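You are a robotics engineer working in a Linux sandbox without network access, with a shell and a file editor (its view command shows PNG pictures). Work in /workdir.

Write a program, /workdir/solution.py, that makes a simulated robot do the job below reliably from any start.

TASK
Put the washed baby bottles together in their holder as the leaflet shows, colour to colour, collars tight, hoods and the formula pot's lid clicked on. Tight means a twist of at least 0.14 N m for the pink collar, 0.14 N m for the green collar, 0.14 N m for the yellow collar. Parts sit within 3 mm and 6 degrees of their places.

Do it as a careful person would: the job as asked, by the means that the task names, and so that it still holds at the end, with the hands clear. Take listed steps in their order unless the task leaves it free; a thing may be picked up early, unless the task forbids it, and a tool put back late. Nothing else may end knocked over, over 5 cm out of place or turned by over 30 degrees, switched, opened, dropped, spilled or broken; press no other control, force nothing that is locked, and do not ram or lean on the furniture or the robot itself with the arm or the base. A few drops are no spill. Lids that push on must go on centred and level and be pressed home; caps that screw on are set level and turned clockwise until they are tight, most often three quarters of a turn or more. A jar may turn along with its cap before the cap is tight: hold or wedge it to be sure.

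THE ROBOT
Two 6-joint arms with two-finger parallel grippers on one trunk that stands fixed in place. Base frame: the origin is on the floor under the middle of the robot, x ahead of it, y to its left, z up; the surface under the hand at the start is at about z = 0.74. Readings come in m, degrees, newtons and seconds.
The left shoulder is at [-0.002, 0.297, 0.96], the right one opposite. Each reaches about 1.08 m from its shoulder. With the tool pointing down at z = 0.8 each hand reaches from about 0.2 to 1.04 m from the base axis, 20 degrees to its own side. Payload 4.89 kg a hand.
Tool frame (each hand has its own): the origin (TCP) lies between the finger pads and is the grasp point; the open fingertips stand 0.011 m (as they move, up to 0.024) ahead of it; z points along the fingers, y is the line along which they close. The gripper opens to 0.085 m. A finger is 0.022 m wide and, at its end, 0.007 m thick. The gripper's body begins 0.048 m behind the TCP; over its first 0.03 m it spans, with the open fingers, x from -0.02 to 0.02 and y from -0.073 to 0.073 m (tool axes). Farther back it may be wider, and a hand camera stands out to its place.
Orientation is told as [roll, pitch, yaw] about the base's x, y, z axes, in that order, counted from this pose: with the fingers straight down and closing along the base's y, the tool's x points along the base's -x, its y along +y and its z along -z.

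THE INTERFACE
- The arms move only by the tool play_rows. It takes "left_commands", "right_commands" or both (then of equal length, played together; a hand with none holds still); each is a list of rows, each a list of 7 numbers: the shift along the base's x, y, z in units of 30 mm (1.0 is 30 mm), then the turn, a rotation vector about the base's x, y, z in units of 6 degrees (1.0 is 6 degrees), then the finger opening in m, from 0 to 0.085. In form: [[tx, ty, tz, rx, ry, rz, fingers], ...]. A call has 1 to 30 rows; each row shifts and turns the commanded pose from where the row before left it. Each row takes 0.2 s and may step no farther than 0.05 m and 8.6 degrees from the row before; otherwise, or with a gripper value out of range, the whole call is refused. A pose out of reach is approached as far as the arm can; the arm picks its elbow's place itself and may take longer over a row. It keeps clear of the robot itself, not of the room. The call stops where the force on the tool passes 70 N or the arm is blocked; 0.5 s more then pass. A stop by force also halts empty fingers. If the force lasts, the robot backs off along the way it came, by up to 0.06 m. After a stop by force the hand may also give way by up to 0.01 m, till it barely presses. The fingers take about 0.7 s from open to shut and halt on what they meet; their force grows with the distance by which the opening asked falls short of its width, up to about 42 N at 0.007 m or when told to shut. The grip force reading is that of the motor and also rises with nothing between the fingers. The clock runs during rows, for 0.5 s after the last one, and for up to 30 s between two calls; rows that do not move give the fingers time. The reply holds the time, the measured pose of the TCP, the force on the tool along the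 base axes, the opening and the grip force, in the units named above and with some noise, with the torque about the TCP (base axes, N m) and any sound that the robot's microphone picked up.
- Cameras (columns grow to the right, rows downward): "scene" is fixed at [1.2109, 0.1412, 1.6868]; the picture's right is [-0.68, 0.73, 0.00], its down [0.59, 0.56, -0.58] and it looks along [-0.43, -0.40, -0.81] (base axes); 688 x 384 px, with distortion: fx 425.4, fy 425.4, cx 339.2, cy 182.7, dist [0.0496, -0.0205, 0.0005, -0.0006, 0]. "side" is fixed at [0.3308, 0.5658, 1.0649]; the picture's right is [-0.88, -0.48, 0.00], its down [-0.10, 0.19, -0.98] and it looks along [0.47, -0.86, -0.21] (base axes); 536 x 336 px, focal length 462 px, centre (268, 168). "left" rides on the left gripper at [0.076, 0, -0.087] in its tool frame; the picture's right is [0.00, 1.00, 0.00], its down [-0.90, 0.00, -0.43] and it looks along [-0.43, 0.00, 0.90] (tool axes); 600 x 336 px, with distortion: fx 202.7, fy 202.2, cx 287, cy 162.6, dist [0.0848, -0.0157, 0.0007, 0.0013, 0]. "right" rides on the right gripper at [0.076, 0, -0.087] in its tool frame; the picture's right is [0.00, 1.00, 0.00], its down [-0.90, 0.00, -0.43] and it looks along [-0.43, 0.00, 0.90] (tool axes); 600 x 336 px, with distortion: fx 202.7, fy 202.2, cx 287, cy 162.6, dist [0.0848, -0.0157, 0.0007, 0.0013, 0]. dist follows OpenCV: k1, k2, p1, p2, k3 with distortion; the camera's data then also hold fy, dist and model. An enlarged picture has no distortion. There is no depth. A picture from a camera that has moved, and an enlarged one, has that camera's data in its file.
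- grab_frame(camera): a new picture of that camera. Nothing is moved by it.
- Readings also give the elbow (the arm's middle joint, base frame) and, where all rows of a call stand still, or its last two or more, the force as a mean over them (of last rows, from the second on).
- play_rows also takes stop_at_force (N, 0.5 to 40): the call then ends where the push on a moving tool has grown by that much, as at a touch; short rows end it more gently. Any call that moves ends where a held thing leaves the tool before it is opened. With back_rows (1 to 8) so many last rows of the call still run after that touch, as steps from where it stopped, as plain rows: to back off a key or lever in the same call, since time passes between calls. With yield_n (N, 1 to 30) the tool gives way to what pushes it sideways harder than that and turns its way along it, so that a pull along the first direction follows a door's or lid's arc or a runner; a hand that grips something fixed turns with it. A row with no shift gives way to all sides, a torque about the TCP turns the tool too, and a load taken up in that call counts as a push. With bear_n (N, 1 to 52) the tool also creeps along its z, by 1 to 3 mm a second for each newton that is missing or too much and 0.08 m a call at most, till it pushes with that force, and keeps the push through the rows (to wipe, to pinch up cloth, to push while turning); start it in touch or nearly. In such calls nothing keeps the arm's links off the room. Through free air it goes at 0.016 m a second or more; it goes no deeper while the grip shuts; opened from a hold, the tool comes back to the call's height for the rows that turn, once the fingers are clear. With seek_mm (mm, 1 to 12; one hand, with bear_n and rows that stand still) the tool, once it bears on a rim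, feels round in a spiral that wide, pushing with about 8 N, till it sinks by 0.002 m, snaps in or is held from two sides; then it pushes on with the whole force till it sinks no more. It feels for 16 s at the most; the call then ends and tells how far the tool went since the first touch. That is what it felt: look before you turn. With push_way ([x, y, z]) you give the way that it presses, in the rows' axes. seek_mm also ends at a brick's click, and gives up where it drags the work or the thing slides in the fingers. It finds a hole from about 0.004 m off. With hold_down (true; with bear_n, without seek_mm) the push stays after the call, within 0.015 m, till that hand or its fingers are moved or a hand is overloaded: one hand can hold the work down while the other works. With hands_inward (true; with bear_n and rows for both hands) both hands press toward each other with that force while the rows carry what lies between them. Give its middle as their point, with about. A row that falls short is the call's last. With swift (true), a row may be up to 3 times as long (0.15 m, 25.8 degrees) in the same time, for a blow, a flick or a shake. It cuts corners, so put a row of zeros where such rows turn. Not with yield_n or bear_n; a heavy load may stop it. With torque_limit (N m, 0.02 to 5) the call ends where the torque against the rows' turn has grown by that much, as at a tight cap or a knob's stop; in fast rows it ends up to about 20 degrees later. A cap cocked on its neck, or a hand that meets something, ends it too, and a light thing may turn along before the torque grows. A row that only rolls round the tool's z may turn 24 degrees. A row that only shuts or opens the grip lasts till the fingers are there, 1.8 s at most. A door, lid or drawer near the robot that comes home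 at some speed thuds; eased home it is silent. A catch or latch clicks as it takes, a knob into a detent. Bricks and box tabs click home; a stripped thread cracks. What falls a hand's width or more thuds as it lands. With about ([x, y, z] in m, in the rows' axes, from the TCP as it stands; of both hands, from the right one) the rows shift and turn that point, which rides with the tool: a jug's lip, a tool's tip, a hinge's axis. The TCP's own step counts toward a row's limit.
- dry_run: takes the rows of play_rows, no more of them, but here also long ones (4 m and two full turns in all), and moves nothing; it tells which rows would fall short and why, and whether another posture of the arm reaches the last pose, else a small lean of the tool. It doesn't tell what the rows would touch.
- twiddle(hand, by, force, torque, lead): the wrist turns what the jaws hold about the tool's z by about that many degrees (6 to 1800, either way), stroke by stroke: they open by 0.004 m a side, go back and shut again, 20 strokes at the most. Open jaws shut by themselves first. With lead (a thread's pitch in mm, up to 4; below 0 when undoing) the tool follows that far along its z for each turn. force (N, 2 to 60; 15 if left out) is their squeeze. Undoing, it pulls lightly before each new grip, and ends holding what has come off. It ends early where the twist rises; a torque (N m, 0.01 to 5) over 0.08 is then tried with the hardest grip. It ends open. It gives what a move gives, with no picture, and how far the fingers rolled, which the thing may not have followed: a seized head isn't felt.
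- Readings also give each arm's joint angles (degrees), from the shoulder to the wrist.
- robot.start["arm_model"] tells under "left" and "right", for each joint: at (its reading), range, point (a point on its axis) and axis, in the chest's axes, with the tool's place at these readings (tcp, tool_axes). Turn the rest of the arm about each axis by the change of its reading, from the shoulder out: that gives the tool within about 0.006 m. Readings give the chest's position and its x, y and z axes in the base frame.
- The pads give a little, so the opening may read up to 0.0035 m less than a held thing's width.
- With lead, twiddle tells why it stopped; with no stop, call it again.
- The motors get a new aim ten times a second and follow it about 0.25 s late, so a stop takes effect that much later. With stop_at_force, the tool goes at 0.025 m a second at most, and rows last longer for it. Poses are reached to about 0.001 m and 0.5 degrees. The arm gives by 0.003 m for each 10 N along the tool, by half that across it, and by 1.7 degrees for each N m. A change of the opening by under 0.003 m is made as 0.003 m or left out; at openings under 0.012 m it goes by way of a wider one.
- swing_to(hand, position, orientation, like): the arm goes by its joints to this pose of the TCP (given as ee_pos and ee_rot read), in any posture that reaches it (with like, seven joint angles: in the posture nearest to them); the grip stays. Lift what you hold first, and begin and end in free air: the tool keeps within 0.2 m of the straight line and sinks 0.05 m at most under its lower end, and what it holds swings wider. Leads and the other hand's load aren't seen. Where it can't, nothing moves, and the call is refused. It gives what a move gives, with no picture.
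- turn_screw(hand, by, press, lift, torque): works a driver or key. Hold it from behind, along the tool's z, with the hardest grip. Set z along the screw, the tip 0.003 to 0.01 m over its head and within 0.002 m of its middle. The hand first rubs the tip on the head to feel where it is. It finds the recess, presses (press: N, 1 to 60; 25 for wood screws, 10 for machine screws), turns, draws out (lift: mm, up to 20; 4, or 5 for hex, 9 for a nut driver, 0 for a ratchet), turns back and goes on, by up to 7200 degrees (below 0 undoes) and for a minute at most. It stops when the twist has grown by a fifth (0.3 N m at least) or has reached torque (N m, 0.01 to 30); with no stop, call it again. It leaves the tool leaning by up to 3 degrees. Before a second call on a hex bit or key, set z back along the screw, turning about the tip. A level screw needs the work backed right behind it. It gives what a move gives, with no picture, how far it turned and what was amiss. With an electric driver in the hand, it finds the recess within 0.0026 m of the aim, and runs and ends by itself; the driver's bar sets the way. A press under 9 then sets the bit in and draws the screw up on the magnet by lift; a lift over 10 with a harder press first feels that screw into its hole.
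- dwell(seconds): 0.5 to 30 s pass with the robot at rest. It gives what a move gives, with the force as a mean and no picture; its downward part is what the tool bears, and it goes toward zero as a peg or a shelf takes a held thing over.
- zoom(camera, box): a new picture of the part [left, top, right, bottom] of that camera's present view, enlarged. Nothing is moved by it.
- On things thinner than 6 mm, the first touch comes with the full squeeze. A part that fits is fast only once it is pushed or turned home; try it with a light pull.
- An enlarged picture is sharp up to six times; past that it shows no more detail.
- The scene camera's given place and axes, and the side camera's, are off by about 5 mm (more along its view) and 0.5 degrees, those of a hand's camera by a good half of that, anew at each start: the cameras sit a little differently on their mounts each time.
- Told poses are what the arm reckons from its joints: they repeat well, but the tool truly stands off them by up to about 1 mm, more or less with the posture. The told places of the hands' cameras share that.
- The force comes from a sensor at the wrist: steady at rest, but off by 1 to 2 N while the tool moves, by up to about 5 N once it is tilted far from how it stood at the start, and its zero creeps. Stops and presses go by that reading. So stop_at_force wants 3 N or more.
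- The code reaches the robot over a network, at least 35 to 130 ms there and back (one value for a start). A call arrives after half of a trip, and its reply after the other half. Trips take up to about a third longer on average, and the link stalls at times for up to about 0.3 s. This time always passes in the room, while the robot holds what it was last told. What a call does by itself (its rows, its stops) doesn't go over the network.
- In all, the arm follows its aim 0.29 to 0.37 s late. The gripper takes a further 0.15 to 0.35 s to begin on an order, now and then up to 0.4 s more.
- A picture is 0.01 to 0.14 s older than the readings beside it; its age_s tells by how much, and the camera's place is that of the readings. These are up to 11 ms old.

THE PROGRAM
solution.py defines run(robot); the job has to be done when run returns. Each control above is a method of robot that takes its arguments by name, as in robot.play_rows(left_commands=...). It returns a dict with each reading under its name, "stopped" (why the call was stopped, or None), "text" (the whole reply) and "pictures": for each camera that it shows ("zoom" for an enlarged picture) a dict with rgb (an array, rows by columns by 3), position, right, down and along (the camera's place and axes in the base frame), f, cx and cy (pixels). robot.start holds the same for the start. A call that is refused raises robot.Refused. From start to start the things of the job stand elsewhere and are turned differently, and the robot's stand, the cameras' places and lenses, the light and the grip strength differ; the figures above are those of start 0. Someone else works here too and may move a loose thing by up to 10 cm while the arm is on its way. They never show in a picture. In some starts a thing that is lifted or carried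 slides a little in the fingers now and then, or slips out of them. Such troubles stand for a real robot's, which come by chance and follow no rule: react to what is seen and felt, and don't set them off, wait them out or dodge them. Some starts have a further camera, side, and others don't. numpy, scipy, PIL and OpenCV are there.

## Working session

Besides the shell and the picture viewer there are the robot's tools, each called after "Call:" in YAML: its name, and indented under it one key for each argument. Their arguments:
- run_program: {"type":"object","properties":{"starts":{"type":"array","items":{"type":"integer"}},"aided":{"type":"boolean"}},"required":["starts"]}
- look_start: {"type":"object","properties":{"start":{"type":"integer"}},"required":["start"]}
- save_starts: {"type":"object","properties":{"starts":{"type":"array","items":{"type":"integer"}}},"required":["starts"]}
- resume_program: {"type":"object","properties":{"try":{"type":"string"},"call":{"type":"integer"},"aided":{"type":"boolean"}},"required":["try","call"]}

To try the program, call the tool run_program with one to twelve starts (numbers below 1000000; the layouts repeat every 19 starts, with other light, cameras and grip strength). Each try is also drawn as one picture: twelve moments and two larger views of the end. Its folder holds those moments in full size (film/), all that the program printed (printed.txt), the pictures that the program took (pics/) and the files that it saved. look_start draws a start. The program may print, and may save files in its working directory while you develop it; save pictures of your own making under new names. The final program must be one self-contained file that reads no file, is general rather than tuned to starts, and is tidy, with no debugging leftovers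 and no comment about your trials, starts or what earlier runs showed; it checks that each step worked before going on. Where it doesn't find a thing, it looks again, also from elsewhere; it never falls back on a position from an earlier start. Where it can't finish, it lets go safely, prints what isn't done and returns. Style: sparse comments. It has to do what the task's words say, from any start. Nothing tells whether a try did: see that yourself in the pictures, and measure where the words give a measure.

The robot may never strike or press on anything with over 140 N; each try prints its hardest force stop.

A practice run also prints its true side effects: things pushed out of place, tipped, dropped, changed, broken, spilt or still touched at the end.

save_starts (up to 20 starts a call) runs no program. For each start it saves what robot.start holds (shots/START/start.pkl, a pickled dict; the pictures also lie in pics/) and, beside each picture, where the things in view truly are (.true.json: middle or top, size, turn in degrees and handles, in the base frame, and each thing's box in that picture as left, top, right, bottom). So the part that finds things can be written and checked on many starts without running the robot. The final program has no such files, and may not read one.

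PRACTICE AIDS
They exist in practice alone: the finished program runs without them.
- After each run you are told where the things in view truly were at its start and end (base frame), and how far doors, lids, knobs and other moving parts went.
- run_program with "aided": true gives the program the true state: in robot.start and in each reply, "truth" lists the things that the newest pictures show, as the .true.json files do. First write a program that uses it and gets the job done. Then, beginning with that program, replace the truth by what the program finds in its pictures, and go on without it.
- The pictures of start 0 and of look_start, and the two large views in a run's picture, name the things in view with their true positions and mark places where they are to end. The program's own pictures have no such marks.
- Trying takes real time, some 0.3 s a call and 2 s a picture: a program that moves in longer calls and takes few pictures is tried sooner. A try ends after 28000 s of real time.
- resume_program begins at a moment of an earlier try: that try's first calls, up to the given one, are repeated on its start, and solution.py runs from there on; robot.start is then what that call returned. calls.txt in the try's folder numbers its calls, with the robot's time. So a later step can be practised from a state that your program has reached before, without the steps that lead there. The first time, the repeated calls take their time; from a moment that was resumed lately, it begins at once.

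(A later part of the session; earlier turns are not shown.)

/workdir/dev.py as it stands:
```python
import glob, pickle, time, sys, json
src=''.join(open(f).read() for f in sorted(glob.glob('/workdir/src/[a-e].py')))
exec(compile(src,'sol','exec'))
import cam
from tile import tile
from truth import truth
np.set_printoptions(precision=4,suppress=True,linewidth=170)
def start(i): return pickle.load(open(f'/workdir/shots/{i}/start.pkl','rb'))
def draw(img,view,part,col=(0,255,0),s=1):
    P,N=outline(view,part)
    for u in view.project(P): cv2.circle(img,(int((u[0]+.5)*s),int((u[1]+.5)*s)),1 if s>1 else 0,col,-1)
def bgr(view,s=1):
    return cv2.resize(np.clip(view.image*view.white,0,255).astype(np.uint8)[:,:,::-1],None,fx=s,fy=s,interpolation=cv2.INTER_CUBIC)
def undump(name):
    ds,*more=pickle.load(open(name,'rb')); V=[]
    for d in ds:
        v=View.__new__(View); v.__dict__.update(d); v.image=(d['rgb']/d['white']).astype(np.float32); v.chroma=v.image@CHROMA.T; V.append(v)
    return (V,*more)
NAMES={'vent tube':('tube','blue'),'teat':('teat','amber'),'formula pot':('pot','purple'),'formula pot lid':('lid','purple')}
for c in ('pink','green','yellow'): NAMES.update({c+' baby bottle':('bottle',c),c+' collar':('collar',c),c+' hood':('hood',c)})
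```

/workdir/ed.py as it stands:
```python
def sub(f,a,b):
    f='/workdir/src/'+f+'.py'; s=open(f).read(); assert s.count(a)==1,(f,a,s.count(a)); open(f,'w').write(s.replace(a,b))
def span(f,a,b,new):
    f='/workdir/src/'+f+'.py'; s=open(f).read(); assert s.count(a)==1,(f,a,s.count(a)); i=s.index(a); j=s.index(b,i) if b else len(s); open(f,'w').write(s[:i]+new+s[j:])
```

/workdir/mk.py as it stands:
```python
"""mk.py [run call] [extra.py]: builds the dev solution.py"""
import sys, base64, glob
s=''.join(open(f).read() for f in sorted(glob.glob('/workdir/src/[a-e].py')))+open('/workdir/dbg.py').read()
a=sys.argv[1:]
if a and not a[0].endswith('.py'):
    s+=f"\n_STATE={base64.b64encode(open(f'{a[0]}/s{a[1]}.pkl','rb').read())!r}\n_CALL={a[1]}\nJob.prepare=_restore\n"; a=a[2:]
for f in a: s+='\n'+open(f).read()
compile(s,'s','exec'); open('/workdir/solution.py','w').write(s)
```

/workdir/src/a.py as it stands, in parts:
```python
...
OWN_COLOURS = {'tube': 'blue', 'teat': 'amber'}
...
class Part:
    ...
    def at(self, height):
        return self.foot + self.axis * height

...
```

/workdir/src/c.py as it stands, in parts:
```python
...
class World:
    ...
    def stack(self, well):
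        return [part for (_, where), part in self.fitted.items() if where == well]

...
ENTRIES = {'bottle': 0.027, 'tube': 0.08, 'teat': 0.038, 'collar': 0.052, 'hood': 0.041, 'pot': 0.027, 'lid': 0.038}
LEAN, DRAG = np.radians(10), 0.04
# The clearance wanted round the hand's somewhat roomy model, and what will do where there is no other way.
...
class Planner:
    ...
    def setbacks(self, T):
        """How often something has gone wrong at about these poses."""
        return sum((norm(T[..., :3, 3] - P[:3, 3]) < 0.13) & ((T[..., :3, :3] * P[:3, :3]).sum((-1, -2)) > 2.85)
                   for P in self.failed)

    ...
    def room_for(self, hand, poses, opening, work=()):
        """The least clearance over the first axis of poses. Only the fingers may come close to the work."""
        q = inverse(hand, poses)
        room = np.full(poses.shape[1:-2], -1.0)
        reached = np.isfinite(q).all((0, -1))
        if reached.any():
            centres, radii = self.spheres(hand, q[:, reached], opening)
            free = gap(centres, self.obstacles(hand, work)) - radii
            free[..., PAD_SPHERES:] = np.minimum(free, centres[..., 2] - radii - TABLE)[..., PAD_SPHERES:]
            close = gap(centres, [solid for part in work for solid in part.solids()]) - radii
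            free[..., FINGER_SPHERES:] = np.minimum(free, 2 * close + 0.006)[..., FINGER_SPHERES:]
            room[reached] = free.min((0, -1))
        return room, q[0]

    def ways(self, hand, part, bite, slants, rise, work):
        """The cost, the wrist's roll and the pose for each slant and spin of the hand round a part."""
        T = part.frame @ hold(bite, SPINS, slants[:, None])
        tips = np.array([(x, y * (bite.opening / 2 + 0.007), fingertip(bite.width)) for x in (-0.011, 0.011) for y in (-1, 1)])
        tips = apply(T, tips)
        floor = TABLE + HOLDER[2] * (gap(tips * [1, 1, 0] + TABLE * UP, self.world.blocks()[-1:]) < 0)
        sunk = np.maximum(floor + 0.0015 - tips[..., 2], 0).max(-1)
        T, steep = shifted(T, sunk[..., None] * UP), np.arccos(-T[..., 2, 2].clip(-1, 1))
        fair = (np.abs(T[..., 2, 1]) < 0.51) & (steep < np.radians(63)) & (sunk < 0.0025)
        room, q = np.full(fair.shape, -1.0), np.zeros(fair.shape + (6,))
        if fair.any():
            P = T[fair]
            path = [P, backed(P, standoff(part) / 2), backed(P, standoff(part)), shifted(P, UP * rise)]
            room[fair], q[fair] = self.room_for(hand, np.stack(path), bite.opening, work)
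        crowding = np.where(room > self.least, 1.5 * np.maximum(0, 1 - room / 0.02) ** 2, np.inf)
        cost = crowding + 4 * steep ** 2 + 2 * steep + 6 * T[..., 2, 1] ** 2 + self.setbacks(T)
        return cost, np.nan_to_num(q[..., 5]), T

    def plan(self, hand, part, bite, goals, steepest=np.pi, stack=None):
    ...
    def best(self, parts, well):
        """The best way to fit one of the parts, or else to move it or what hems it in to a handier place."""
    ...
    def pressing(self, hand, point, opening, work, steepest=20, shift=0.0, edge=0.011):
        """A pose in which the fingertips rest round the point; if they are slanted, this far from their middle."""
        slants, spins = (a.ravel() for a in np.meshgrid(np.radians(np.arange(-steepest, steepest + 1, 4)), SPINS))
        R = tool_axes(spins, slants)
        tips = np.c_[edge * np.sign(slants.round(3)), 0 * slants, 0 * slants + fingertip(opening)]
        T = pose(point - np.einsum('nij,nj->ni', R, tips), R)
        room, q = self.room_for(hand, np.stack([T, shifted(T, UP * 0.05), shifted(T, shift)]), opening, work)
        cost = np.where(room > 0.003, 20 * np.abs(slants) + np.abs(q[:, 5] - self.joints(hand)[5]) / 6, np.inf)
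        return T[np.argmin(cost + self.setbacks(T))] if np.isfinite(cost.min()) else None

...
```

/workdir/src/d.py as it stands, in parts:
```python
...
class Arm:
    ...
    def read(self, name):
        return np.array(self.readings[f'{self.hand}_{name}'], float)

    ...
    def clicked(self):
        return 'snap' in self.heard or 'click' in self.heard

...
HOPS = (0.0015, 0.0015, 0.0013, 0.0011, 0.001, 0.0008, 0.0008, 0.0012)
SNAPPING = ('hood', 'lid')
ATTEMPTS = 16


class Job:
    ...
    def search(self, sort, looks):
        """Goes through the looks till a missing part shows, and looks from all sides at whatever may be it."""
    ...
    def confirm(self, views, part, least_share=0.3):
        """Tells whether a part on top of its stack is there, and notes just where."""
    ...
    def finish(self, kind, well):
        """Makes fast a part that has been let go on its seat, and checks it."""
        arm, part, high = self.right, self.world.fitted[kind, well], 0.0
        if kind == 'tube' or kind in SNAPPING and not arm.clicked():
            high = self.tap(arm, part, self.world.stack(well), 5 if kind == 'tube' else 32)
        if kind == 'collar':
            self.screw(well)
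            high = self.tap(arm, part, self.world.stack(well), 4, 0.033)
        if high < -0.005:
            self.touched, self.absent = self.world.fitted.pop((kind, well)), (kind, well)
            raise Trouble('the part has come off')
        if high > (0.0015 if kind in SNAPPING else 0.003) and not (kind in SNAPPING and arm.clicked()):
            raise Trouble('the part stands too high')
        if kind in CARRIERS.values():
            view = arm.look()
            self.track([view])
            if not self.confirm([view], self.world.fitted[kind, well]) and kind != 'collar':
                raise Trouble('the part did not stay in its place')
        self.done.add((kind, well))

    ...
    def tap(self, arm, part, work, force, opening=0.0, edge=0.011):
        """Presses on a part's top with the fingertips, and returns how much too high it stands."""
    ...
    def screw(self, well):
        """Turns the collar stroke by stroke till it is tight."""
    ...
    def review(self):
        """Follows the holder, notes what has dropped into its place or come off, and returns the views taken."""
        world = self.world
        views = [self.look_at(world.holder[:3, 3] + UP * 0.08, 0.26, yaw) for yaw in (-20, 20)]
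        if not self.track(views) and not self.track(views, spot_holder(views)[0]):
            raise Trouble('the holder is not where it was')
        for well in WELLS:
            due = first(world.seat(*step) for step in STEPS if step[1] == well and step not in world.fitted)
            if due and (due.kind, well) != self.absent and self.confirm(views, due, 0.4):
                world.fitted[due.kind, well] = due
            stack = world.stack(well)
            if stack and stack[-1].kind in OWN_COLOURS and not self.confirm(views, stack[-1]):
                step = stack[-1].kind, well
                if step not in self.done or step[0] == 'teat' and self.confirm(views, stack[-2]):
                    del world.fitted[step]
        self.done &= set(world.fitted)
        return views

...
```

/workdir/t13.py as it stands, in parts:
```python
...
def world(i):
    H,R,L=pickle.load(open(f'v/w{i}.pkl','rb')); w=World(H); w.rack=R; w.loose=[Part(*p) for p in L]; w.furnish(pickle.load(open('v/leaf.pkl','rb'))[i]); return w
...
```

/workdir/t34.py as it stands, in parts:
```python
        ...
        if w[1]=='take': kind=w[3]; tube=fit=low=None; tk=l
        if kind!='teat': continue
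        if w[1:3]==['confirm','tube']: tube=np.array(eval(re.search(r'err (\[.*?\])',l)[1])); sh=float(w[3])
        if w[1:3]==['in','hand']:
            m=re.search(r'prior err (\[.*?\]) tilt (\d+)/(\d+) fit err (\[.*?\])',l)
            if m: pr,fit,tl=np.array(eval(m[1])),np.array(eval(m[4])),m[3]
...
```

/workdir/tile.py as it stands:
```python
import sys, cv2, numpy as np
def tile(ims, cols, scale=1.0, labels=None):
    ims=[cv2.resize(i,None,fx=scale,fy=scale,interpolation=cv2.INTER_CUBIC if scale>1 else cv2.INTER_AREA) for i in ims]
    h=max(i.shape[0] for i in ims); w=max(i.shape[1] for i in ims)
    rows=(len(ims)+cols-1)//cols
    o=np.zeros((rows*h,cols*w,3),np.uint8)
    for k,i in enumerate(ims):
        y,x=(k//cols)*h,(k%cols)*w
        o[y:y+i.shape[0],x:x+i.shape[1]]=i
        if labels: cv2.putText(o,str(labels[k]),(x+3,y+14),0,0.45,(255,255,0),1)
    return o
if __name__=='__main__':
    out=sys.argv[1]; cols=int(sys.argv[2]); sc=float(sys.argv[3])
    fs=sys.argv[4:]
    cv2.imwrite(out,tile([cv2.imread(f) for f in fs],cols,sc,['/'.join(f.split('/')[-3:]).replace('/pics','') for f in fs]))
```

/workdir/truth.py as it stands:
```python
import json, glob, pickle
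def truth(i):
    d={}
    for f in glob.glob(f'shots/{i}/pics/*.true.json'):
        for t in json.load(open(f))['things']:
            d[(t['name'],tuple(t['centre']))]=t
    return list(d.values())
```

```bash
cd /workdir; cat > t80.py <<'EOF'
import glob,re,collections
for f in sorted(glob.glob('runs/0[3-6]*/log.txt')):
    L=open(f).read().splitlines(); kind=None
    for i,l in enumerate(L):
        if ' take ' in l: kind=l.split()[3]; tk=l
        m=re.search(r'lowered (\S+)',l)
        if m and kind in('bottle','pot') and float(m[1])>0.004:
            nx=[x.split(None,1)[1][:60] for x in L[i+1:i+4] if 'seek' in x or 'TROUBLE' in x]
            print(f[5:-8],kind,tk.split()[4],'slant',tk.split('slant')[1].split()[0],l.split(None,1)[1][:50],nx)
EOF
python t80.py | tail -70; grep -h "take right \(bottle\|pot\).*True" runs/0[3-6]*/log.txt | wc -l
```

```text
031_start10 pot purple slant 0 lowered 0.0199 [-0.300 0.500 0.500] ['seek -0.0003959 [0.699 1.24]  it sank and bears again, or i']
031_start11 bottle green slant 0 lowered 0.02239 [-0.500 0.200 0.900] ['seek 8.663e-05 [1.5 1.34]  it sank and bears again, or i']
031_start15 bottle green slant 0 lowered 0.02183 [0.000 0.500 0.300] ['seek 2.727e-05 [-1.36 1.89]  it sank and bears again, or i']
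031_start15 pot purple slant 0 lowered 0.0218 [-0.300 0.100 0.100] ['seek 9.733e-05 [-1.47 0.870]  it sank and bears again, or i']
031_start2 pot purple slant 0 lowered 0.02187 [-0.600 -0.200 1.3] ['seek 0.0001719 [-0.942 0.821]  it sank and bears again, or i']
031_start3 pot purple slant 0 lowered 0.02001 [-0.800 -0.100 0.000] ['seek -0.001485 [-0.543 -2.16]  it sank and bears again, or i']
031_start7 bottle green slant 0 lowered 0.02111 [-0.200 1 0.700] ['seek -0.0005874 [-0.480 2.01]  it sank and bears again, or i']
031_start7 bottle yellow slant 0 lowered 0.02175 [0.700 -0.200 0.500] ['seek -5.148e-05 [-0.608 1.59]  it sank and bears again, or i']
031_start7 pot purple slant 0 lowered 0.02124 [-0.200 0.100 0.400] ['seek 0.0004399 [-1.13 2.08]  it sank and bears again, or i']
033_start23 bottle green slant 0 lowered 0.02185 [0.200 0.300 1.1] ['seek -4.886e-05 [1.14 0.039]  it sank and bears again, or i']
033_start23 pot purple slant -15 lowered 0.02354 [-0.300 1.3 -0.600] ['seek 0.001342 [-0.283 1.07]  it sank and bears again, or i']
033_start25 pot purple slant 0 lowered 0.02075 [-0.200 0.700 0.400] ['seek -0.001053 [-1.51 1.6]  it sank and bears again, or i']
033_start28 bottle pink slant 0 lowered 0.0221 [0.100 -0.600 1.3] ['seek -0.0002991 [-0.466 -0.021]  it sank and bears again, or']
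033_start28 bottle yellow slant 0 lowered 0.02183 [1.2 -0.100 1.3] ['seek 0.0001328 [1.84 0.920]  it sank and bears again, or i']
033_start3 pot purple slant 0 lowered 0.02092 [-0.400 0.200 0.500] ['seek -0.001275 [0.189 -1.34]  it sank and bears again, or i']
033_start32 bottle pink slant 0 lowered 0.02179 [0.100 0.300 1.4] ['seek 9.341e-05 [1.46 -0.044]  it sank and bears again, or i']
033_start33 pot purple slant -5 lowered 0.02219 [0.600 -0.600 -0.600] ['seek 0.0002923 [0.236 -1.65]  it sank and bears again, or i']
033_start35 bottle green slant 0 lowered 0.02155 [-0.400 -0.100 0.700] ['seek -0.0004461 [0.440 -1.9]  it sank and bears again, or i']
033_start35 pot purple slant 0 lowered 0.02094 [-1 0.200 1.3] ['seek -0.001959 [-3.64 -2.7] ', "TROUBLE purple ('lid',) there is no way to take the part"]
033_start7 bottle pink slant 5 lowered 0.02119 [-0.600 0.000 0.900] ['seek -0.0009131 [-1.44 -1.83]  it sank and bears again, or i']
038_start104 bottle green slant 0 lowered 0.02149 [0.400 0.200 0.700] ['seek -0.0001101 [-0.620 -1.01]  it sank and bears again, or ']
040_start104 pot purple slant 0 lowered 0.02061 [0.100 -0.200 0.800] ['seek 0.0002103 [1.41 -1.23]  it sank and bears again, or i']
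051_start135 pot purple slant 0 lowered 0.02209 [-0.600 -0.400 0.400] ['seek -0.0001063 [-1.39 0.750]  it sank and bears again, or i']
055_start10 bottle pink slant 0 lowered 0.02064 [-0.400 -0.300 2.2] ['seek -0.0009621 [0.456 -1.12]  it sank and bears again, or i']
055_start10 bottle yellow slant 0 lowered 0.0216 [0.100 -0.300 2.3] ['seek -0.0003956 [-1.09 -1.74]  it sank and bears again, or i']
055_start10 pot purple slant 0 lowered 0.02097 [-0.600 1.4 0.000] ['seek -0.001527 [0.044 0.203]  it sank and bears again, or i']
055_start2 bottle yellow slant 0 lowered 0.02209 [-0.700 -0.200 1] ['seek 0.0001858 [-1.15 -0.740]  it sank and bears again, or i']
055_start4 pot purple slant 15 lowered 0.02952 [-0.600 0.900 -9.7] ['seek 0.01622 [-3.42 -4.35]  it sank and bears again, or i', 'seek 0.008222 [-6.62 -6.65]  it sank and bears again, or i']
055_start6 bottle pink slant 0 lowered 0.02192 [-0.100 -0.300 1.4] ['seek 1.937e-05 [0.964 0.714]  it sank and bears again, or i']
055_start8 bottle pink slant 0 lowered 0.0216 [0.600 -0.700 1.8] ['seek -0.0003984 [-0.559 0.980]  it sank and bears again, or ']
055_start8 bottle yellow slant 0 lowered 0.02377 [-0.300 0.600 2.3] ['seek -0.001026 [-0.051 -0.947]  it sank and bears again, or ']
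055_start9 pot purple slant 0 lowered 0.02054 [-0.900 0.300 -0.400] ['seek -0.001357 [-4.75 -0.791] ']
056_start0 bottle pink slant 0 lowered 0.02112 [0.900 0.500 0.900] ['seek -0.0009819 [0.915 0.171]  it sank and bears again, or i']
056_start10 bottle pink slant 0 lowered 0.0213 [0.300 -0.600 1.5] ['seek -0.0009012 [-0.311 -1.46]  it sank and bears again, or ']
056_start10 bottle green slant 0 lowered 0.01974 [0.900 -0.200 0.700] ['seek -0.002055 [-0.839 -1.08]  it sank and bears again, or i']
056_start10 bottle yellow slant 0 lowered 0.01977 [0.100 -1.6 1.9] ['seek -0.00223 [-0.857 -2.17]  it sank and bears again, or i']
056_start2 bottle pink slant 15 lowered 0.02212 [0.100 -0.400 2] ['seek 0.0004182 [0.634 -1.03]  it sank and bears again, or i']
056_start4 bottle green slant 0 lowered 0.02186 [-0.600 0.100 0.800] ['seek -3.686e-05 [4.62 -0.971]  it sank and bears again, or i']
056_start6 bottle pink slant 0 lowered 0.02103 [0.900 0.400 0.200] ['seek -0.001066 [0.274 0.334]  it sank and bears again, or i']
056_start9 bottle pink slant 0 lowered 0.007324 [0.000 0.300 2] []
056_start9 bottle yellow slant 0 lowered 0.01328 [1.4 0.100 1.9] ['seek 0.01358 [0.163 -2.18]  it sank and bears again, or i', 'seek 0.01258 [-6.54 -4.08] ', "TROUBLE yellow ('bottle',) the part does not go into its pla"]
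056_start9 pot purple slant 0 lowered 0.03155 [0.300 0.400 1] ['seek 0.02815 [-4.81 3.31] ', 'seek 0.02675 [-8.91 10.5] ', "TROUBLE purple ('pot',) the part does not go into its place"]
056_start9 pot purple slant 0 lowered 0.03122 [0.100 1 0.600] ['seek 0.02802 [-2.29 7.12] ', 'seek 0.02732 [-4.99 3.02] ', "TROUBLE purple ('pot',) the part does not go into its place"]
056_start9 pot purple slant 0 lowered 0.02843 [0.100 -0.500 1.1] ['seek 0.02753 [-0.988 0.037] ', 'seek 0.02693 [-2.89 -4.76] ', "TROUBLE purple ('pot',) the part does not go into its place"]
056_start9 pot purple slant 0 lowered 0.02816 [-0.800 0.100 1.6] ['seek 0.02716 [-0.975 0.837] ', 'seek 0.02666 [1.73 3.94] ', "TROUBLE purple ('pot',) the part does not go into its place"]
056_start9 pot purple slant 0 lowered 0.02819 [-0.400 -0.600 1.2] ['seek 0.02769 [-1.59 0.451] ', 'seek 0.02809 [1.71 -4.45] ', "TROUBLE purple ('pot',) the part does not go into its place"]
056_start9 pot purple slant 0 lowered 0.02915 [-0.200 0.700 1.4] ['seek 0.02815 [1.61 1.03] ', 'seek 0.02855 [5.91 -3.47] ', "TROUBLE purple ('pot',) the part does not go into its place"]
056_start9 pot purple slant -10 lowered 0.02798 [-0.900 -0.400 1.6] ['seek 0.02618 [1.06 0.742] ', 'seek 0.02608 [2.16 5.44] ', "TROUBLE purple ('pot',) the part does not go into its place"]
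056_start9 pot purple slant -10 lowered 0.02847 [0.100 -0.200 0.800] ['seek 0.02797 [-0.067 2.53] ', 'seek 0.02787 [-2.27 -2.67] ', "TROUBLE purple ('pot',) the part does not go into its place"]
056_start9 pot purple slant 0 lowered 0.02834 [-0.200 -0.100 1.5] ['seek 0.02744 [-0.856 -1.59] ', 'seek 0.02754 [-2.96 -6.69] ', "TROUBLE purple ('pot',) the part does not go into its place"]
056_start9 pot purple slant 0 lowered 0.02832 [0.300 1.1 2.1] ['seek 0.02682 [-1.14 -0.341] ', 'seek 0.02662 [1.26 4.66] ', "TROUBLE purple ('pot',) the part does not go into its place"]
057_start11 bottle pink slant 0 lowered 0.02092 [-0.200 -0.400 1.7] ['seek -0.0008781 [1.02 -0.646]  it sank and bears again, or i']
057_start11 pot purple slant 0 lowered 0.02236 [0.100 0.200 1.1] ['seek 0.0006596 [0.232 -2.17]  it sank and bears again, or i']
057_start12 pot purple slant 0 lowered 0.02025 [0.100 -0.700 0.600] ['seek -0.001845 [0.788 -0.324]  it sank and bears again, or i']
057_start13 bottle pink slant 0 lowered 0.02213 [-0.800 -0.500 1] ['seek 0.0002261 [-0.272 0.752]  it sank and bears again, or i']
057_start14 pot purple slant -5 lowered 0.02102 [1 -0.500 -1.3] ['seek -0.0003827 [0.760 -2.11]  it sank and bears again, or i']
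057_start15 bottle yellow slant 0 lowered 0.02158 [0.200 -0.300 0.900] ['seek -0.0002232 [-1.55 -0.011]  it sank and bears again, or ']
057_start15 pot purple slant -5 lowered 0.02176 [-0.400 0.000 0.700] ['seek -0.0007388 [-1.61 -0.359]  it sank and bears again, or ']
057_start7 bottle green slant 0 lowered 0.0214 [-0.400 -0.300 1.5] ['seek -0.0005987 [-0.503 1.46]  it sank and bears again, or i']
057_start7 bottle yellow slant 0 lowered 0.02072 [-0.200 0.400 2] ['seek -0.001181 [-0.643 1.66]  it sank and bears again, or i']
060_start17 pot purple slant 7.5 lowered 0.02302 [-0.100 -1.3 0.000] ['seek 0.001624 [-3.42 -8.96] ']
060_start23 pot purple slant 0 lowered 0.02113 [0.100 0.100 0.700] ['seek -0.0006716 [-0.148 0.177]  it sank and bears again, or ']
060_start24 bottle green slant 0 lowered 0.02255 [0.000 -0.600 1.4] ['seek 0.0005452 [-0.692 0.796]  it sank and bears again, or i']
060_start24 pot purple slant 0 lowered 0.02045 [-1.1 0.400 0.300] ['seek -0.001451 [-0.794 -0.301]  it sank and bears again, or ']
060_start25 bottle pink slant 0 lowered 0.02231 [0.000 -0.400 0.300] ['seek 0.0009125 [0.537 1.73]  it sank and bears again, or i']
061_start0 pot purple slant 15 lowered 0.02357 [-0.900 0.300 -0.200] ['seek 0.0003729 [-0.732 -0.123]  it sank and bears again, or ', "TROUBLE purple ('lid',) there is no way to get at the part"]
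062_start0 bottle pink slant 0 lowered 0.02193 [0.000 -0.600 1.7] ['seek 0.0002286 [-0.246 -0.186]  it sank and bears again, or ']
062_start0 pot purple slant 15 lowered 0.02192 [0.400 0.600 0.600] ['seek 2.375e-05 [-1.25 -1.13]  it sank and bears again, or i']
062_start4 pot purple slant 15 lowered 0.02133 [0.400 0.700 -0.400] ['seek -0.0007702 [-6.04 -3.97] ']
063_start26 bottle pink slant 5 lowered 0.02169 [0.000 0.300 1.1] ['seek 0.01589 [1.16 0.596] ', 'seek 0.01169 [1.76 7.4] ']
367
```

```bash
cd /workdir; cat > /tmp/e.py <<'EOF'
from ed import *
sub('c',"        return room, q[0]\n","        return room, np.nan_to_num(q)\n")
sub('c',"""        room, q = np.full(fair.shape, -1.0), np.zeros(fair.shape + (6,))
""","""        room, q = np.full(fair.shape, -1.0), np.zeros((4, *fair.shape, 6))
""")
sub('c',"            room[fair], q[fair] = self","            room[fair], q[:, fair] = self")
sub('c',"""        cost = crowding + 4 * steep ** 2 + 2 * steep + 6 * T[..., 2, 1] ** 2 + self.setbacks(T)
        return cost, np.nan_to_num(q[..., 5]), T
""","""        stretch = 2 * np.maximum(0, 1 - q[..., 2].min(0) / EASY_ELBOW)
        cost = crowding + stretch + 4 * steep ** 2 + 2 * steep + 6 * T[..., 2, 1] ** 2 + self.setbacks(T)
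        return cost, q[0, ..., 5], T
""")
sub('c',"20 * np.abs(slants) + np.abs(q[:, 5] -","20 * np.abs(slants) + np.abs(q[0, :, 5] -")
sub('c',"LEAN, DRAG = np.radians(10), 0.04","LEAN, DRAG, EASY_ELBOW = np.radians(10), 0.04, np.radians(25)")
sub('d',"""        arm, part, high = self.right, self.world.fitted[kind, well], 0.0
        if kind == 'tube' or kind in SNAPPING and not arm.clicked():
            high = self.tap(arm, part, self.world.stack(well), 5 if kind == 'tube' else 32)
        if kind == 'collar':
            self.screw(well)
            high = self.tap(arm, part, self.world.stack(well), 4, 0.033)
""","""        arm, part, high = self.right, self.world.fitted[kind, well], 0.0
        if kind == 'collar':
            self.screw(well)
        if kind in RIMS:
            high = self.tap(arm, part, self.world.stack(well), 4, RIMS[kind])
        if kind == 'tube' or kind in SNAPPING and not arm.clicked():
            high = self.tap(arm, part, self.world.stack(well), 5 if kind == 'tube' else 32)
""")
sub('d',"""SNAPPING = ('hood', 'lid')
""","""SNAPPING = ('hood', 'lid')
# Finger openings at which the fingertips rest on the rim of a part that is open on top.
RIMS = {'bottle': 0.026, 'collar': 0.033, 'pot': 0.041}
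""")
sub('d',"""            if stack and stack[-1].kind in OWN_COLOURS and not self.confirm(views, stack[-1]):""","""            if stack and stack[-1].kind not in ('collar', *SNAPPING) and not self.confirm(views, stack[-1]):""")
EOF
PYTHONPATH=.:$PYTHONPATH python /tmp/e.py; cat t13.py; grep -n "room_for" src/*.py
```

```text
from dev import *
def world(i):
    H,R,L=pickle.load(open(f'v/w{i}.pkl','rb')); w=World(H); w.rack=R; w.loose=[Part(*p) for p in L]; w.furnish(pickle.load(open('v/leaf.pkl','rb'))[i]); return w
def slant(p): return np.degrees(np.arccos(np.clip(-p.grasp[:3,2]@p.part.axis,-1,1)))
def sim(i):
    w=world(i); Q={h:inverse(h,PARKED[h]) for h in MIRROR}; Q0=dict(Q)
    pl=Planner(w,lambda h:Q[h]); out=[]; t=time.time()
    def run(plan,rise):
        h=plan.hand; part=plan.part; G=plan.grasp
        for o in MIRROR:
            if o!=h: Q[o]=Q0[o]
        st='a'
        try:
            pl.route(h,backed(G,standoff(part)),plan.bite.opening); Q[h]=inverse(h,shifted(G,UP*lift(part))); st='b'
            w.loose.remove(part); S=part.spheres(); load=np.c_[apply(np.linalg.inv(G)@part.frame,S[:,:3]),S[:,3]]
            pl.route(h,shifted(plan.place,UP*rise),plan.bite.width,load)
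        except Trouble as e:
            out.append(f'ROUTE{st}!{part.kind}')
            if part in w.loose: w.loose.remove(part)
        Q[h]=inverse(h,backed(plan.place,standoff(part)))
        if h=='left': Q[h]=Q0[h]
    complete={step:w.seat(*step) for step in STEPS}
    for p in list(w.loose):
        if p.kind!='bottle' and not pl.graspable(p,[],complete):
            st=pl.staging(p,'green')
            if st: out.append(f'<{p.kind} {st.hand[0]}{np.degrees(st.slant):.0f}>'); run(st,0.03); w.loose.append(st.goal)
    for kind,well in STEPS:
        for _ in range(5):
            goal=w.seat(kind,well); parts=[p for p in w.loose if (p.kind,p.colour)==(kind,goal.colour)]
            try: p=pl.best(parts,well)
            except Trouble: out.append(f'FAIL!{kind}{well[0]}{(parts[0].middle-w.holder[:3,3])[:2].round(2)}'); w.loose.remove(parts[0]); w.fitted[kind,well]=goal; p=None; break
            if pl.least<0: out.append('~' if pl.least>-0.004 else '~~~')
            if p.fits: break
            out.append(f'[{p.part.kind[:2]} {p.hand[0]}{np.degrees(p.slant):.0f}/{p.bite.opening*1000:.0f}{chr(107)*int(p.bite.skew!=0)}]'); run(p,0.03); w.loose.append(settled(p.goal))
        if p is None: continue
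        run(p,0.03+ENTRIES[kind]); w.fitted[kind,well]=goal
        if slant(p)>1 and kind!='tube' or p.bite.opening!=bites(p.part)[0].opening: out.append(f'{kind[:2]}{slant(p):.0f}'+'t'*int(p.bite.opening!=bites(p.part)[0].opening))
        try:
            if kind=='collar':
                a=np.degrees(pl.stroke(goal,w.stack(well))[1])
                if a<320: out.append(f's{a:.0f}')
            if kind in('tube','hood','lid','collar'): pl.pressing('right',goal.at(goal.length),0.033*(kind=='collar'),w.stack(well),0.011)
        except Trouble as e: out.append('!'+str(e))
    print(i,f'{time.time()-t:.0f}s',' '.join(out),flush=True)
if __name__=='__main__':
    for i in map(int,sys.argv[1:]): sim(i)
src/c.py:311:    def room_for(self, hand, poses, opening, work=()):
src/c.py:338:            room[fair], q[:, fair] = self.room_for(hand, np.stack(path), bite.opening, work)
src/c.py:472:            free = self.room_for('right', np.array(path), bite.opening + 0.002, work)[0] > 0.003
src/c.py:486:        room, q = self.room_for(hand, np.stack([T, shifted(T, UP * 0.05), shifted(T, shift)]), opening, work)
src/c.py:496:        cost = np.where(self.room_for(hand, T[None], 0.085)[0] > 0.03, (np.abs(turns) + 2 * np.abs(slants + 0.04)).ravel(), np.inf)
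```

```bash
cd /workdir; python mk.py; python - <<'EOF'
s=open('t13.py').read()
s=s.replace("""if kind in('tube','hood','lid','collar'): pl.pressing('right',goal.at(goal.length),0.033*(kind=='collar'),w.stack(well),0.011)""","""if kind!='teat':
                P=pl.pressing('right',goal.at(goal.length),RIMS.get(kind,0.0),w.stack(well))
                if P is None: out.append('NOPRESS'+kind)
                elif P[2,2]>-0.999: out.append(f'p{kind[:2]}{np.degrees(np.arccos(-P[2,2])):.0f}')""")
s=s.replace("            try: p=pl.best(parts,well)\n            except Trouble:","            p=pl.best(parts,well)\n            if p is None:")
open('t13.py','w').write(s)
EOF
nproc; seq 0 18 | OMP_NUM_THREADS=1 OPENBLAS_NUM_THREADS=1 xargs -P 4 -n 1 python t13.py 2>&1 | sort -n
```

```text
2
0 27s [bo r35/70] tu55t co15 po15 [li r40/74]
1 26s [bo r25/70] [tu r-80/54] [tu r-85/54] co2 po8 li5
2 24s bo15 [tu r0/18] te2 s155 [po r30/70]
3 25s [tu l180/18] [tu r-85/54] te10 s150 ho2 [po r-20/70] li10
4 26s te5 [te r30/53] s130 co15 s145 ho10 po15 [li r35/74]
5 30s s135 co5 s145 [ho r-30/68] [po r-20/70] [li r25/74]
6 26s tu55t s145 [co r-25/68] [po r-30/70] li8
7 22s <hood r25> [bo r20/70] bo10 pbo12 [bo r-25/70] bo2 pbo4 ptu12 [tu r-105/54] ptu4 ~ [tu l0/18k] te15 te8 te2 co15 s65 pco12 co8 s160 pco4 [co r-25/68] co2 ho15 pho12 ho8 pho8 ho2 [li r40/74]
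8 28s tu50t [tu l-120/43] [tu l-95/54] te2 s145 [co r-25/68] ho10 [li r30/74]
9 25s [bo r30/70] [tu r-90/54] te8 s135 s145 ho15
10 25s [tu r-80/21] [tu l180/18] s150 co10 ho15
11 28s [bo r20/70] [tu r80/54] [tu l-80/54] [te r-40/53] s145 co15 co5 [li r-35/74]
12 28s [bo r20/70] [tu r80/54] [tu l-80/21] te10 s135 s145 ho10 [po r-35/70]
13 27s tu55t te8 [te r20/53] s145 co2 s155 [po r-20/70] [li r25/74]
14 28s bo10 [tu r80/54] [te r25/53] po5 li2
15 25s [tu r90/54] [te r-25/53] s145 ho10 po2
16 23s [bo r20/70] [tu l90/21] [tu r-80/54] co15 ~ li2
17 22s [bo r25/70] bo15 [tu r80/54] [te r35/53] s135 s145 [ho r-35/68] [ho l-2/68] po8 li2
18 18s tu55t s155 po10 [li r35/74]
```

```bash
cd /workdir; cat dev.py | head -12; sed 's/^from dev import \*/from dev import *\nimport dev\nPlanner.ways.__globals__["EASY_ELBOW"]=1e-3/' t13.py > /tmp/t13o.py; cp /tmp/t13o.py t13o.py; for i in 7 0 18; do OMP_NUM_THREADS=1 python t13o.py $i; done; grep "take right.*True" runs/049_start1{21,40}/log.txt runs/033_start7/log.txt 2>/dev/null | awk '{print $4,$5,$(NF-1)}' | tr '\n' ';'
```

```text
import glob, pickle, time, sys, json
src=''.join(open(f).read() for f in sorted(glob.glob('/workdir/src/[a-e].py')))
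exec(compile(src,'sol','exec'))
import cam
from tile import tile
from truth import truth
np.set_printoptions(precision=4,suppress=True,linewidth=170)
def start(i): return pickle.load(open(f'/workdir/shots/{i}/start.pkl','rb'))
def draw(img,view,part,col=(0,255,0),s=1):
    P,N=outline(view,part)
    for u in view.project(P): cv2.circle(img,(int((u[0]+.5)*s),int((u[1]+.5)*s)),1 if s>1 else 0,col,-1)
def bgr(view,s=1):
7 11s <hood r25> [bo r20/70] bo5 pbo12 [bo r-25/70] pbo4 ptu12 [tu r-105/54] ptu4 ~ [tu l0/18k] te10 te2 co10 s65 pco12 co5 s160 pco4 [co r-25/68] ho15 pho12 ho5 pho8 [li r40/74]
0 11s [bo r30/70] tu55t co15 po15 [li r40/74]
18 11s tu55t s155 po10 [li r35/74]
bottle pink 5;bottle green 0;bottle yellow 0;tube blue 40;tube blue 45;tube blue -55;teat amber -10;teat amber -5;teat amber -5;collar pink 10;collar pink 10;collar green -5;hood pink 15;hood green 5;pot purple 0;lid purple 0;
```

```bash
cd /workdir; python mk.py
```

```text
(no output)
```

Call:
run_program:
  starts: [7,26,45,83]
  aided: true

```text
start 7: the program ran to its end; ended at 1741 s after 945 calls; force stops 0; side effects: none; picture: runs/064_start7/film.png
truly, at the start (base frame, m): pink baby bottle middle [0.636, -0.482, 0.795], turned -94.0 degrees; vent tube middle [1.078, 0.076, 0.751], turned 179.0 degrees; teat middle [0.628, -0.04, 0.759], turned 126.0 degrees; green baby bottle middle [0.882, 0.162, 0.795], turned -20.0 degrees; vent tube middle [0.925, 0.065, 0.751], turned 152.0 degrees; teat middle [0.697, -0.023, 0.759], turned 38.0 degrees; yellow baby bottle middle [0.795, -0.082, 0.795], turned -43.0 degrees; vent tube middle [0.824, 0.079, 0.751], turned -24.0 degrees; teat middle [0.936, -0.357, 0.759], turned 88.0 degrees; formula pot middle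 [0.672, -0.297, 0.771], turned 24.0 degrees; pink collar middle [0.631, 0.122, 0.75], turned -122.0 degrees; pink hood middle [1.008, -0.208, 0.763], turned 70.0 degrees; green collar middle [0.853, -0.389, 0.75], turned 102.0 degrees; green hood middle [1.002, -0.061, 0.763], turned -120.0 degrees; yellow collar middle [0.763, -0.491, 0.75], turned 71.0 degrees; yellow hood middle [0.714, 0.181, 0.763], turned 142.0 degrees
truly, at the end (base frame, m): pink baby bottle middle [0.905, -0.038, 0.801], turned 157.0 degrees; vent tube middle [0.905, -0.197, 0.822], turned 40.0 degrees; teat middle [0.904, -0.117, 0.878], turned -150.0 degrees; green baby bottle middle [0.905, -0.117, 0.801], turned 62.0 degrees; vent tube middle [0.904, -0.117, 0.822], turned -95.0 degrees; teat middle [0.905, -0.038, 0.878], turned -96.0 degrees; yellow baby bottle middle [0.905, -0.197, 0.801], turned -163.0 degrees; vent tube middle [0.905, -0.038, 0.822], turned -87.0 degrees; teat middle [0.905, -0.197, 0.878], turned 5.0 degrees; formula pot middle [0.904, -0.277, 0.777], turned 34.0 degrees; pink collar middle [0.905, -0.038, 0.855], turned -10.0 degrees; pink hood middle [0.905, -0.038, 0.88], turned 90.0 degrees; green collar middle [0.905, -0.117, 0.855], turned 112.0 degrees; green hood middle [0.905, -0.117, 0.88], turned -120.0 degrees; yellow collar middle [0.905, -0.197, 0.855], turned -170.0 degrees; yellow hood middle [0.905, -0.197, 0.88], turned 110.0 degrees
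At the pink well: the part slipped out of the fingers.
At the pink well: the part slipped out of the fingers.
The bottles and the pot are put together.

start 26: the program ran to its end; ended at 1674 s after 858 calls; force stops 0; side effects: none; picture: runs/064_start26/film.png
truly, at the start (base frame, m): pink baby bottle middle [0.636, -0.482, 0.795], turned -94.0 degrees; vent tube middle [1.078, 0.076, 0.751], turned 179.0 degrees; teat middle [0.628, -0.04, 0.759], turned 126.0 degrees; green baby bottle middle [0.882, 0.162, 0.795], turned -20.0 degrees; vent tube middle [0.925, 0.065, 0.751], turned 152.0 degrees; teat middle [0.697, -0.024, 0.759], turned 38.0 degrees; yellow baby bottle middle [0.795, -0.082, 0.795], turned -43.0 degrees; vent tube middle [0.824, 0.079, 0.751], turned -24.0 degrees; teat middle [0.936, -0.358, 0.759], turned 88.0 degrees; formula pot middle [0.672, -0.298, 0.771], turned 24.0 degrees; pink collar middle [0.631, 0.122, 0.75], turned -122.0 degrees; pink hood middle [1.008, -0.209, 0.763], turned 70.0 degrees; green collar middle [0.852, -0.389, 0.75], turned 102.0 degrees; green hood middle [1.002, -0.061, 0.763], turned -120.0 degrees; yellow collar middle [0.763, -0.492, 0.75], turned 71.0 degrees; yellow hood middle [0.714, 0.181, 0.763], turned 142.0 degrees
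truly, at the end (base frame, m): pink baby bottle middle [0.904, -0.035, 0.801], turned -54.0 degrees; vent tube middle [0.904, -0.194, 0.822], turned 44.0 degrees; teat middle [0.905, -0.115, 0.878], turned 26.0 degrees; green baby bottle middle [0.904, -0.114, 0.801], turned -119.0 degrees; vent tube middle [0.905, -0.115, 0.822], turned 80.0 degrees; teat middle [0.905, -0.035, 0.878], turned 22.0 degrees; yellow baby bottle middle [0.904, -0.194, 0.801], turned 82.0 degrees; vent tube middle [0.905, -0.035, 0.822], turned 49.0 degrees; teat middle [0.904, -0.194, 0.878], turned 8.0 degrees; formula pot middle [0.904, -0.274, 0.777], turned 24.0 degrees; pink collar middle [0.904, -0.035, 0.859], turned 52.0 degrees; pink hood middle [1.008, -0.209, 0.763], turned 70.0 degrees; green collar middle [0.904, -0.114, 0.855], turned -90.0 degrees; green hood middle [0.904, -0.114, 0.88], turned -130.0 degrees; yellow collar middle [0.904, -0.194, 0.855], turned -165.0 degrees; yellow hood middle [0.904, -0.194, 0.88], turned 111.0 degrees
At the yellow well: the part slipped out of the fingers.
At the pink well: the fingers met something.
At the pink well: the fingers met something.
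At the pink well: the fingers met something.
At the pink well: the fingers met something.
At the pink well: the fingers met something.
At the pink well: the fingers met something.
At the pink well: the fingers met something.
At the pink well: the fingers met something.
At the pink well: the fingers met something.
At the pink well: the fingers met something.
At the pink well: the fingers met something.
At the pink well: the fingers met something.
At the pink well: the fingers met something.
At the pink well: the fingers met something.
At the pink well: the fingers met something.
At the pink well: the fingers met something.
Not done: collar in the pink well, hood in the pink well.

start 45: the program ran to its end; ended at 1639 s after 827 calls; force stops 0; side effects: none; picture: runs/064_start45/film.png
truly, at the start (base frame, m): pink baby bottle middle [0.636, -0.482, 0.795], turned -94.0 degrees; vent tube middle [1.078, 0.076, 0.751], turned 179.0 degrees; teat middle [0.628, -0.04, 0.759], turned 126.0 degrees; green baby bottle middle [0.882, 0.162, 0.795], turned -20.0 degrees; vent tube middle [0.925, 0.065, 0.751], turned 152.0 degrees; teat middle [0.697, -0.024, 0.759], turned 38.0 degrees; yellow baby bottle middle [0.795, -0.082, 0.795], turned -43.0 degrees; vent tube middle [0.824, 0.079, 0.751], turned -24.0 degrees; teat middle [0.936, -0.358, 0.759], turned 88.0 degrees; formula pot middle [0.672, -0.298, 0.771], turned 24.0 degrees; pink collar middle [0.631, 0.122, 0.75], turned -122.0 degrees; pink hood middle [1.008, -0.209, 0.763], turned 70.0 degrees; green collar middle [0.852, -0.389, 0.75], turned 102.0 degrees; green hood middle [1.002, -0.061, 0.763], turned -120.0 degrees; yellow collar middle [0.763, -0.492, 0.75], turned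 71.0 degrees; yellow hood middle [0.714, 0.181, 0.763], turned 142.0 degrees
truly, at the end (base frame, m): pink baby bottle middle [0.906, -0.035, 0.801], turned 79.0 degrees; vent tube middle [0.903, -0.195, 0.822], turned 60.0 degrees; teat middle [0.906, -0.035, 0.878], turned -107.0 degrees; green baby bottle middle [0.905, -0.115, 0.801], turned 176.0 degrees; vent tube middle [0.905, -0.115, 0.822], turned 16.0 degrees; teat middle [0.905, -0.115, 0.878], turned -131.0 degrees; yellow baby bottle middle [0.903, -0.195, 0.801], turned -164.0 degrees; vent tube middle [0.906, -0.035, 0.822], turned -179.0 degrees; teat middle [0.904, -0.195, 0.878], turned -41.0 degrees; formula pot middle [0.903, -0.275, 0.777], turned -27.0 degrees; pink collar middle [0.906, -0.035, 0.855], turned 82.0 degrees; pink hood middle [0.906, -0.035, 0.88], turned 80.0 degrees; green collar middle [0.905, -0.115, 0.855], turned -151.0 degrees; green hood middle [0.905, -0.115, 0.88], turned -119.0 degrees; yellow collar middle [0.903, -0.195, 0.855], turned -171.0 degrees; yellow hood middle [0.903, -0.195, 0.88], turned 122.0 degrees
At the yellow well: the part is not where it was.
At the yellow well: the fingers met something.
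At the green well: the part slipped out of the fingers.
The bottles and the pot are put together.

start 83: the program ran to its end; ended at 1647 s after 895 calls; force stops 0; side effects: none; picture: runs/064_start83/film.png
truly, at the start (base frame, m): pink baby bottle middle [0.636, -0.482, 0.795], turned -94.0 degrees; vent tube middle [1.078, 0.076, 0.751], turned 179.0 degrees; teat middle [0.628, -0.04, 0.759], turned 126.0 degrees; green baby bottle middle [0.882, 0.162, 0.795], turned -20.0 degrees; vent tube middle [0.925, 0.065, 0.751], turned 152.0 degrees; teat middle [0.697, -0.024, 0.759], turned 38.0 degrees; yellow baby bottle middle [0.795, -0.082, 0.795], turned -43.0 degrees; vent tube middle [0.824, 0.079, 0.751], turned -24.0 degrees; teat middle [0.936, -0.358, 0.759], turned 88.0 degrees; formula pot middle [0.672, -0.298, 0.771], turned 24.0 degrees; pink collar middle [0.631, 0.122, 0.75], turned -122.0 degrees; pink hood middle [1.008, -0.209, 0.763], turned 70.0 degrees; green collar middle [0.852, -0.389, 0.75], turned 102.0 degrees; green hood middle [1.002, -0.061, 0.763], turned -120.0 degrees; yellow collar middle [0.763, -0.492, 0.75], turned 71.0 degrees; yellow hood middle [0.714, 0.181, 0.763], turned 142.0 degrees
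truly, at the end (base frame, m): pink baby bottle middle [0.906, -0.034, 0.801], turned 151.0 degrees; vent tube middle [0.903, -0.194, 0.822], turned 74.0 degrees; teat middle [0.905, -0.034, 0.878], turned -38.0 degrees; green baby bottle middle [0.905, -0.114, 0.801], turned -173.0 degrees; vent tube middle [0.904, -0.114, 0.822], turned 33.0 degrees; teat middle [0.904, -0.114, 0.878], turned -115.0 degrees; yellow baby bottle middle [0.903, -0.194, 0.801], turned -150.0 degrees; vent tube middle [0.906, -0.034, 0.822], turned -112.0 degrees; teat middle [0.903, -0.194, 0.878], turned 13.0 degrees; formula pot middle [0.902, -0.274, 0.777], turned 24.0 degrees; pink collar middle [0.906, -0.034, 0.855], turned 81.0 degrees; pink hood middle [0.906, -0.034, 0.88], turned 84.0 degrees; green collar middle [0.905, -0.114, 0.855], turned -141.0 degrees; green hood middle [0.905, -0.114, 0.88], turned -118.0 degrees; yellow collar middle [0.903, -0.194, 0.855], turned -147.0 degrees; yellow hood middle [0.903, -0.194, 0.88], turned -135.0 degrees
At the yellow well: the part slipped out of the fingers.
The bottles and the pot are put together.
```

```bash
cd /workdir; cut -c1-260 runs/064_start26/log.txt | sed -n '/take right collar pink/,$p' | head -50; for s in 7 45 83; do echo == $s; cut -c1-200 runs/064_start$s/log.txt | grep -B3 -A1 "TROUBLE\|reach"; done
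```

```text
387/v59 take right collar pink [0.631 0.122 0.750] 0.916 err [0.3, 0.4, 0.0] tilt 0/0 open 0.068 slant -15 True 
392/v59   width 0.0475 27.8
396/v60   track 0.9828 [0.224 0.073]
396/v60   in hand 0.7356 0.0475 27.7 0.6705 [-0.194 -0.084 4.37] prior err [1.4, -0.1, -0.6] tilt 0/0 fit err [1.2, -0.2, 3.8] tilt 0/0
402/v60   lowered 0.01391 [1.4 0.000 0.500]
404/v60   hop 0.008711 [-14.5 14.4] [0.600 -1 6.7]
408/v60   hop 0.008611 [-23.1 -2.61] [1 -2.2 6.7]
412/v60   hop 0.009011 [-26.2 2.76] [1.6 -1.3 7.7]
416/v60   hop 0.009111 [-7.61 12.4] [1.8 -0.300 7.3]
420/v60   hop 0.009111 [-5.38 2.76] [0.400 -0.800 8.1]
424/v60   hop 0.009211 [-18.3 -0.706] [1 -0.900 8.1]
428/v60   hop 0.009611 [-16.9 2.87] [0.800 -1.7 7.2]
432/v60   hop 0.009711 [-8.7 -12.9] [0.500 -2.1 7.7]
435/v60   seek 0.007811 [-0.812 1.42] 
440/v60 TROUBLE pink ('collar',) the fingers met something
446/v62   track 0.9985 [-1.49 0.422]
446/v62   confirm teat 0.8826 [0.040 -0.041] err [-0.4, 0.1, 0.0] tilt 0/0
446/v62   confirm collar 0.2283 [-4.01 2.52] err [137.5, 299.7, 105.0] tilt 0/0
446/v62   confirm teat 0.4951 [-0.108 0.176] err [-0.5, -0.7, -0.0] tilt 0/0
448/v62 TROUBLE pink ('collar',) the fingers met something
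454/v64   track 0.9905 [0.111 0.218]
454/v64   confirm teat 0.9458 [-0.115 -0.073] err [-0.4, 0.2, 0.0] tilt 0/0
454/v64   confirm teat 0.5347 [-0.101 0.009] err [-0.5, -0.5, -0.0] tilt 0/0
456/v64 TROUBLE pink ('collar',) the fingers met something
462/v66   track 0.9968 [0.020 -0.154]
462/v66   confirm teat 0.8942 [0.122 0.004] err [-0.3, 0.1, 0.0] tilt 0/0
462/v66   confirm teat 0.5172 [0.053 0.123] err [-0.5, -0.5, 0.0] tilt 0/0
464/v66 TROUBLE pink ('collar',) the fingers met something
470/v68   track 0.9984 [-0.183 0.147]
470/v68   confirm teat 0.9363 [-0.087 -0.068] err [-0.6, 0.1, 0.0] tilt 0/0
470/v68   confirm collar 0.207 [-3.69 2.12] err [137.7, 299.8, 105.0] tilt 0/0
470/v68   confirm teat 0.5305 [0.018 -0.078] err [-0.6, -0.4, 0.0] tilt 0/0
472/v68 TROUBLE pink ('collar',) the fingers met something
478/v70   track 0.9984 [0.018 -0.160]
478/v70   confirm teat 0.8826 [0.024 0.095] err [-0.5, 0.1, 0.0] tilt 0/0
478/v70   confirm teat 0.5407 [-0.064 -0.041] err [-0.7, -0.6, 0.0] tilt 0/0
480/v70 TROUBLE pink ('collar',) the fingers met something
486/v72   track 0.9968 [0.040 0.155]
486/v72   confirm teat 0.9505 [0.005 -0.003] err [-0.5, 0.2, 0.0] tilt 0/0
486/v72   confirm teat 0.5374 [0.040 -0.053] err [-0.6, -0.5, 0.0] tilt 0/0
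488/v72 TROUBLE pink ('collar',) the fingers met something
494/v74   track 0.9984 [0.011 -0.171]
494/v74   confirm teat 0.9126 [0.025 0.031] err [-0.4, 0.1, 0.0] tilt 0/0
494/v74   confirm teat 0.5362 [0.016 0.086] err [-0.6, -0.6, 0.0] tilt 0/0
496/v74 TROUBLE pink ('collar',) the fingers met something
502/v76   track 0.9984 [-0.053 -0.038]
502/v76   confirm teat 0.8905 [0.035 -0.130] err [-0.4, -0.1, 0.0] tilt 0/0
502/v76   confirm collar 0.2154 [-3.68 2.43] err [137.7, 299.8, 105.0] tilt 0/0
502/v76   confirm teat 0.5072 [-0.035 0.049] err [-0.7, -0.6, 0.0] tilt 0/0
504/v76 TROUBLE pink ('collar',) the fingers met something
== 7
54/v14 take right bottle pink [0.760 -0.220 0.795] 0.8404 err [0.1, -0.7, -0.0] tilt 0/0 open 0.07 slant -10 True 
57/v14   width 0.0491 25.7
59/v14    ! stopped in row 6 (right hand): the held thing left the tool; the commanded pose is now the measured one
59/v14 TROUBLE pink ('bottle',) the part slipped out of the fingers
65/v16   track 0.9812 [0.057 -0.326]
--
292/v48 take right teat amber [0.697 -0.023 0.759] 0.8709 err [0.5, -0.0, -0.0] tilt 0/0 open 0.053 slant 10 True 
297/v48   width 0.0219 6.2
299/v48    ! stopped in row 5 (right hand): the held thing left the tool; the commanded pose is now the measured one
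299/v48 TROUBLE pink ('teat',) the part slipped out of the fingers
305/v50   track 0.9432 [0.211 -0.310]
== 45
210/v31   confirm tube 0.898 [0.005 0.200] err [-0.5, 0.7, 0.5] tilt 0/0
210/v31   hole [0.313 0.478] err [-0.2, 1.2, 0.5] tilt 0/0
221/v35 holder left [0.907 -0.153] 0.7183 [-0.003 0.000 0.003] [0.018 0.013 -0.000]
223/v36 TROUBLE yellow ('tube',) the part is not where it was
230/v38   track 0.9984 [-0.302 0.042]
--
230/v38   hole [0.421 0.176] err [-0.4, 1.2, 0.5] tilt 0/0
230/v38   confirm bottle 0.5016 [-0.035 -0.129] err [-0.4, 1.4, -0.0] tilt 0/0
235/v39 take left tube blue [1.08 0.074 0.750] 0.7775 err [2.9, -1.9, -0.5] tilt 81/80 open 0.018 slant 0 False 0.3491
236/v39 TROUBLE yellow ('tube',) the fingers met something
244/v41   track 0.9904 [0.030 0.024]
--
324/v55 take right teat amber [0.696 -0.022 0.759] 0.8936 err [-1.3, 1.9, 0.0] tilt 0/0 open 0.053 slant 7.5 True 
329/v55   width 0.0184 31.3
330/v55    ! stopped in row 3 (right hand): the held thing left the tool; the commanded pose is now the measured one
330/v55 TROUBLE green ('teat',) the part slipped out of the fingers
336/v57   track 0.9984 [-0.218 0.280]
== 83
762/v68 take right hood yellow [0.713 0.181 0.763] 0.6553 err [-0.6, 0.4, -0.0] tilt 0/0 open 0.068 slant 0 True 
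767/v68   width 0.0476 40.3
769/v68    ! stopped in row 5 (right hand): the held thing left the tool; the commanded pose is now the measured one
769/v68 TROUBLE yellow ('hood',) the part slipped out of the fingers
775/v70   track 0.9983 [-0.286 0.080]
```

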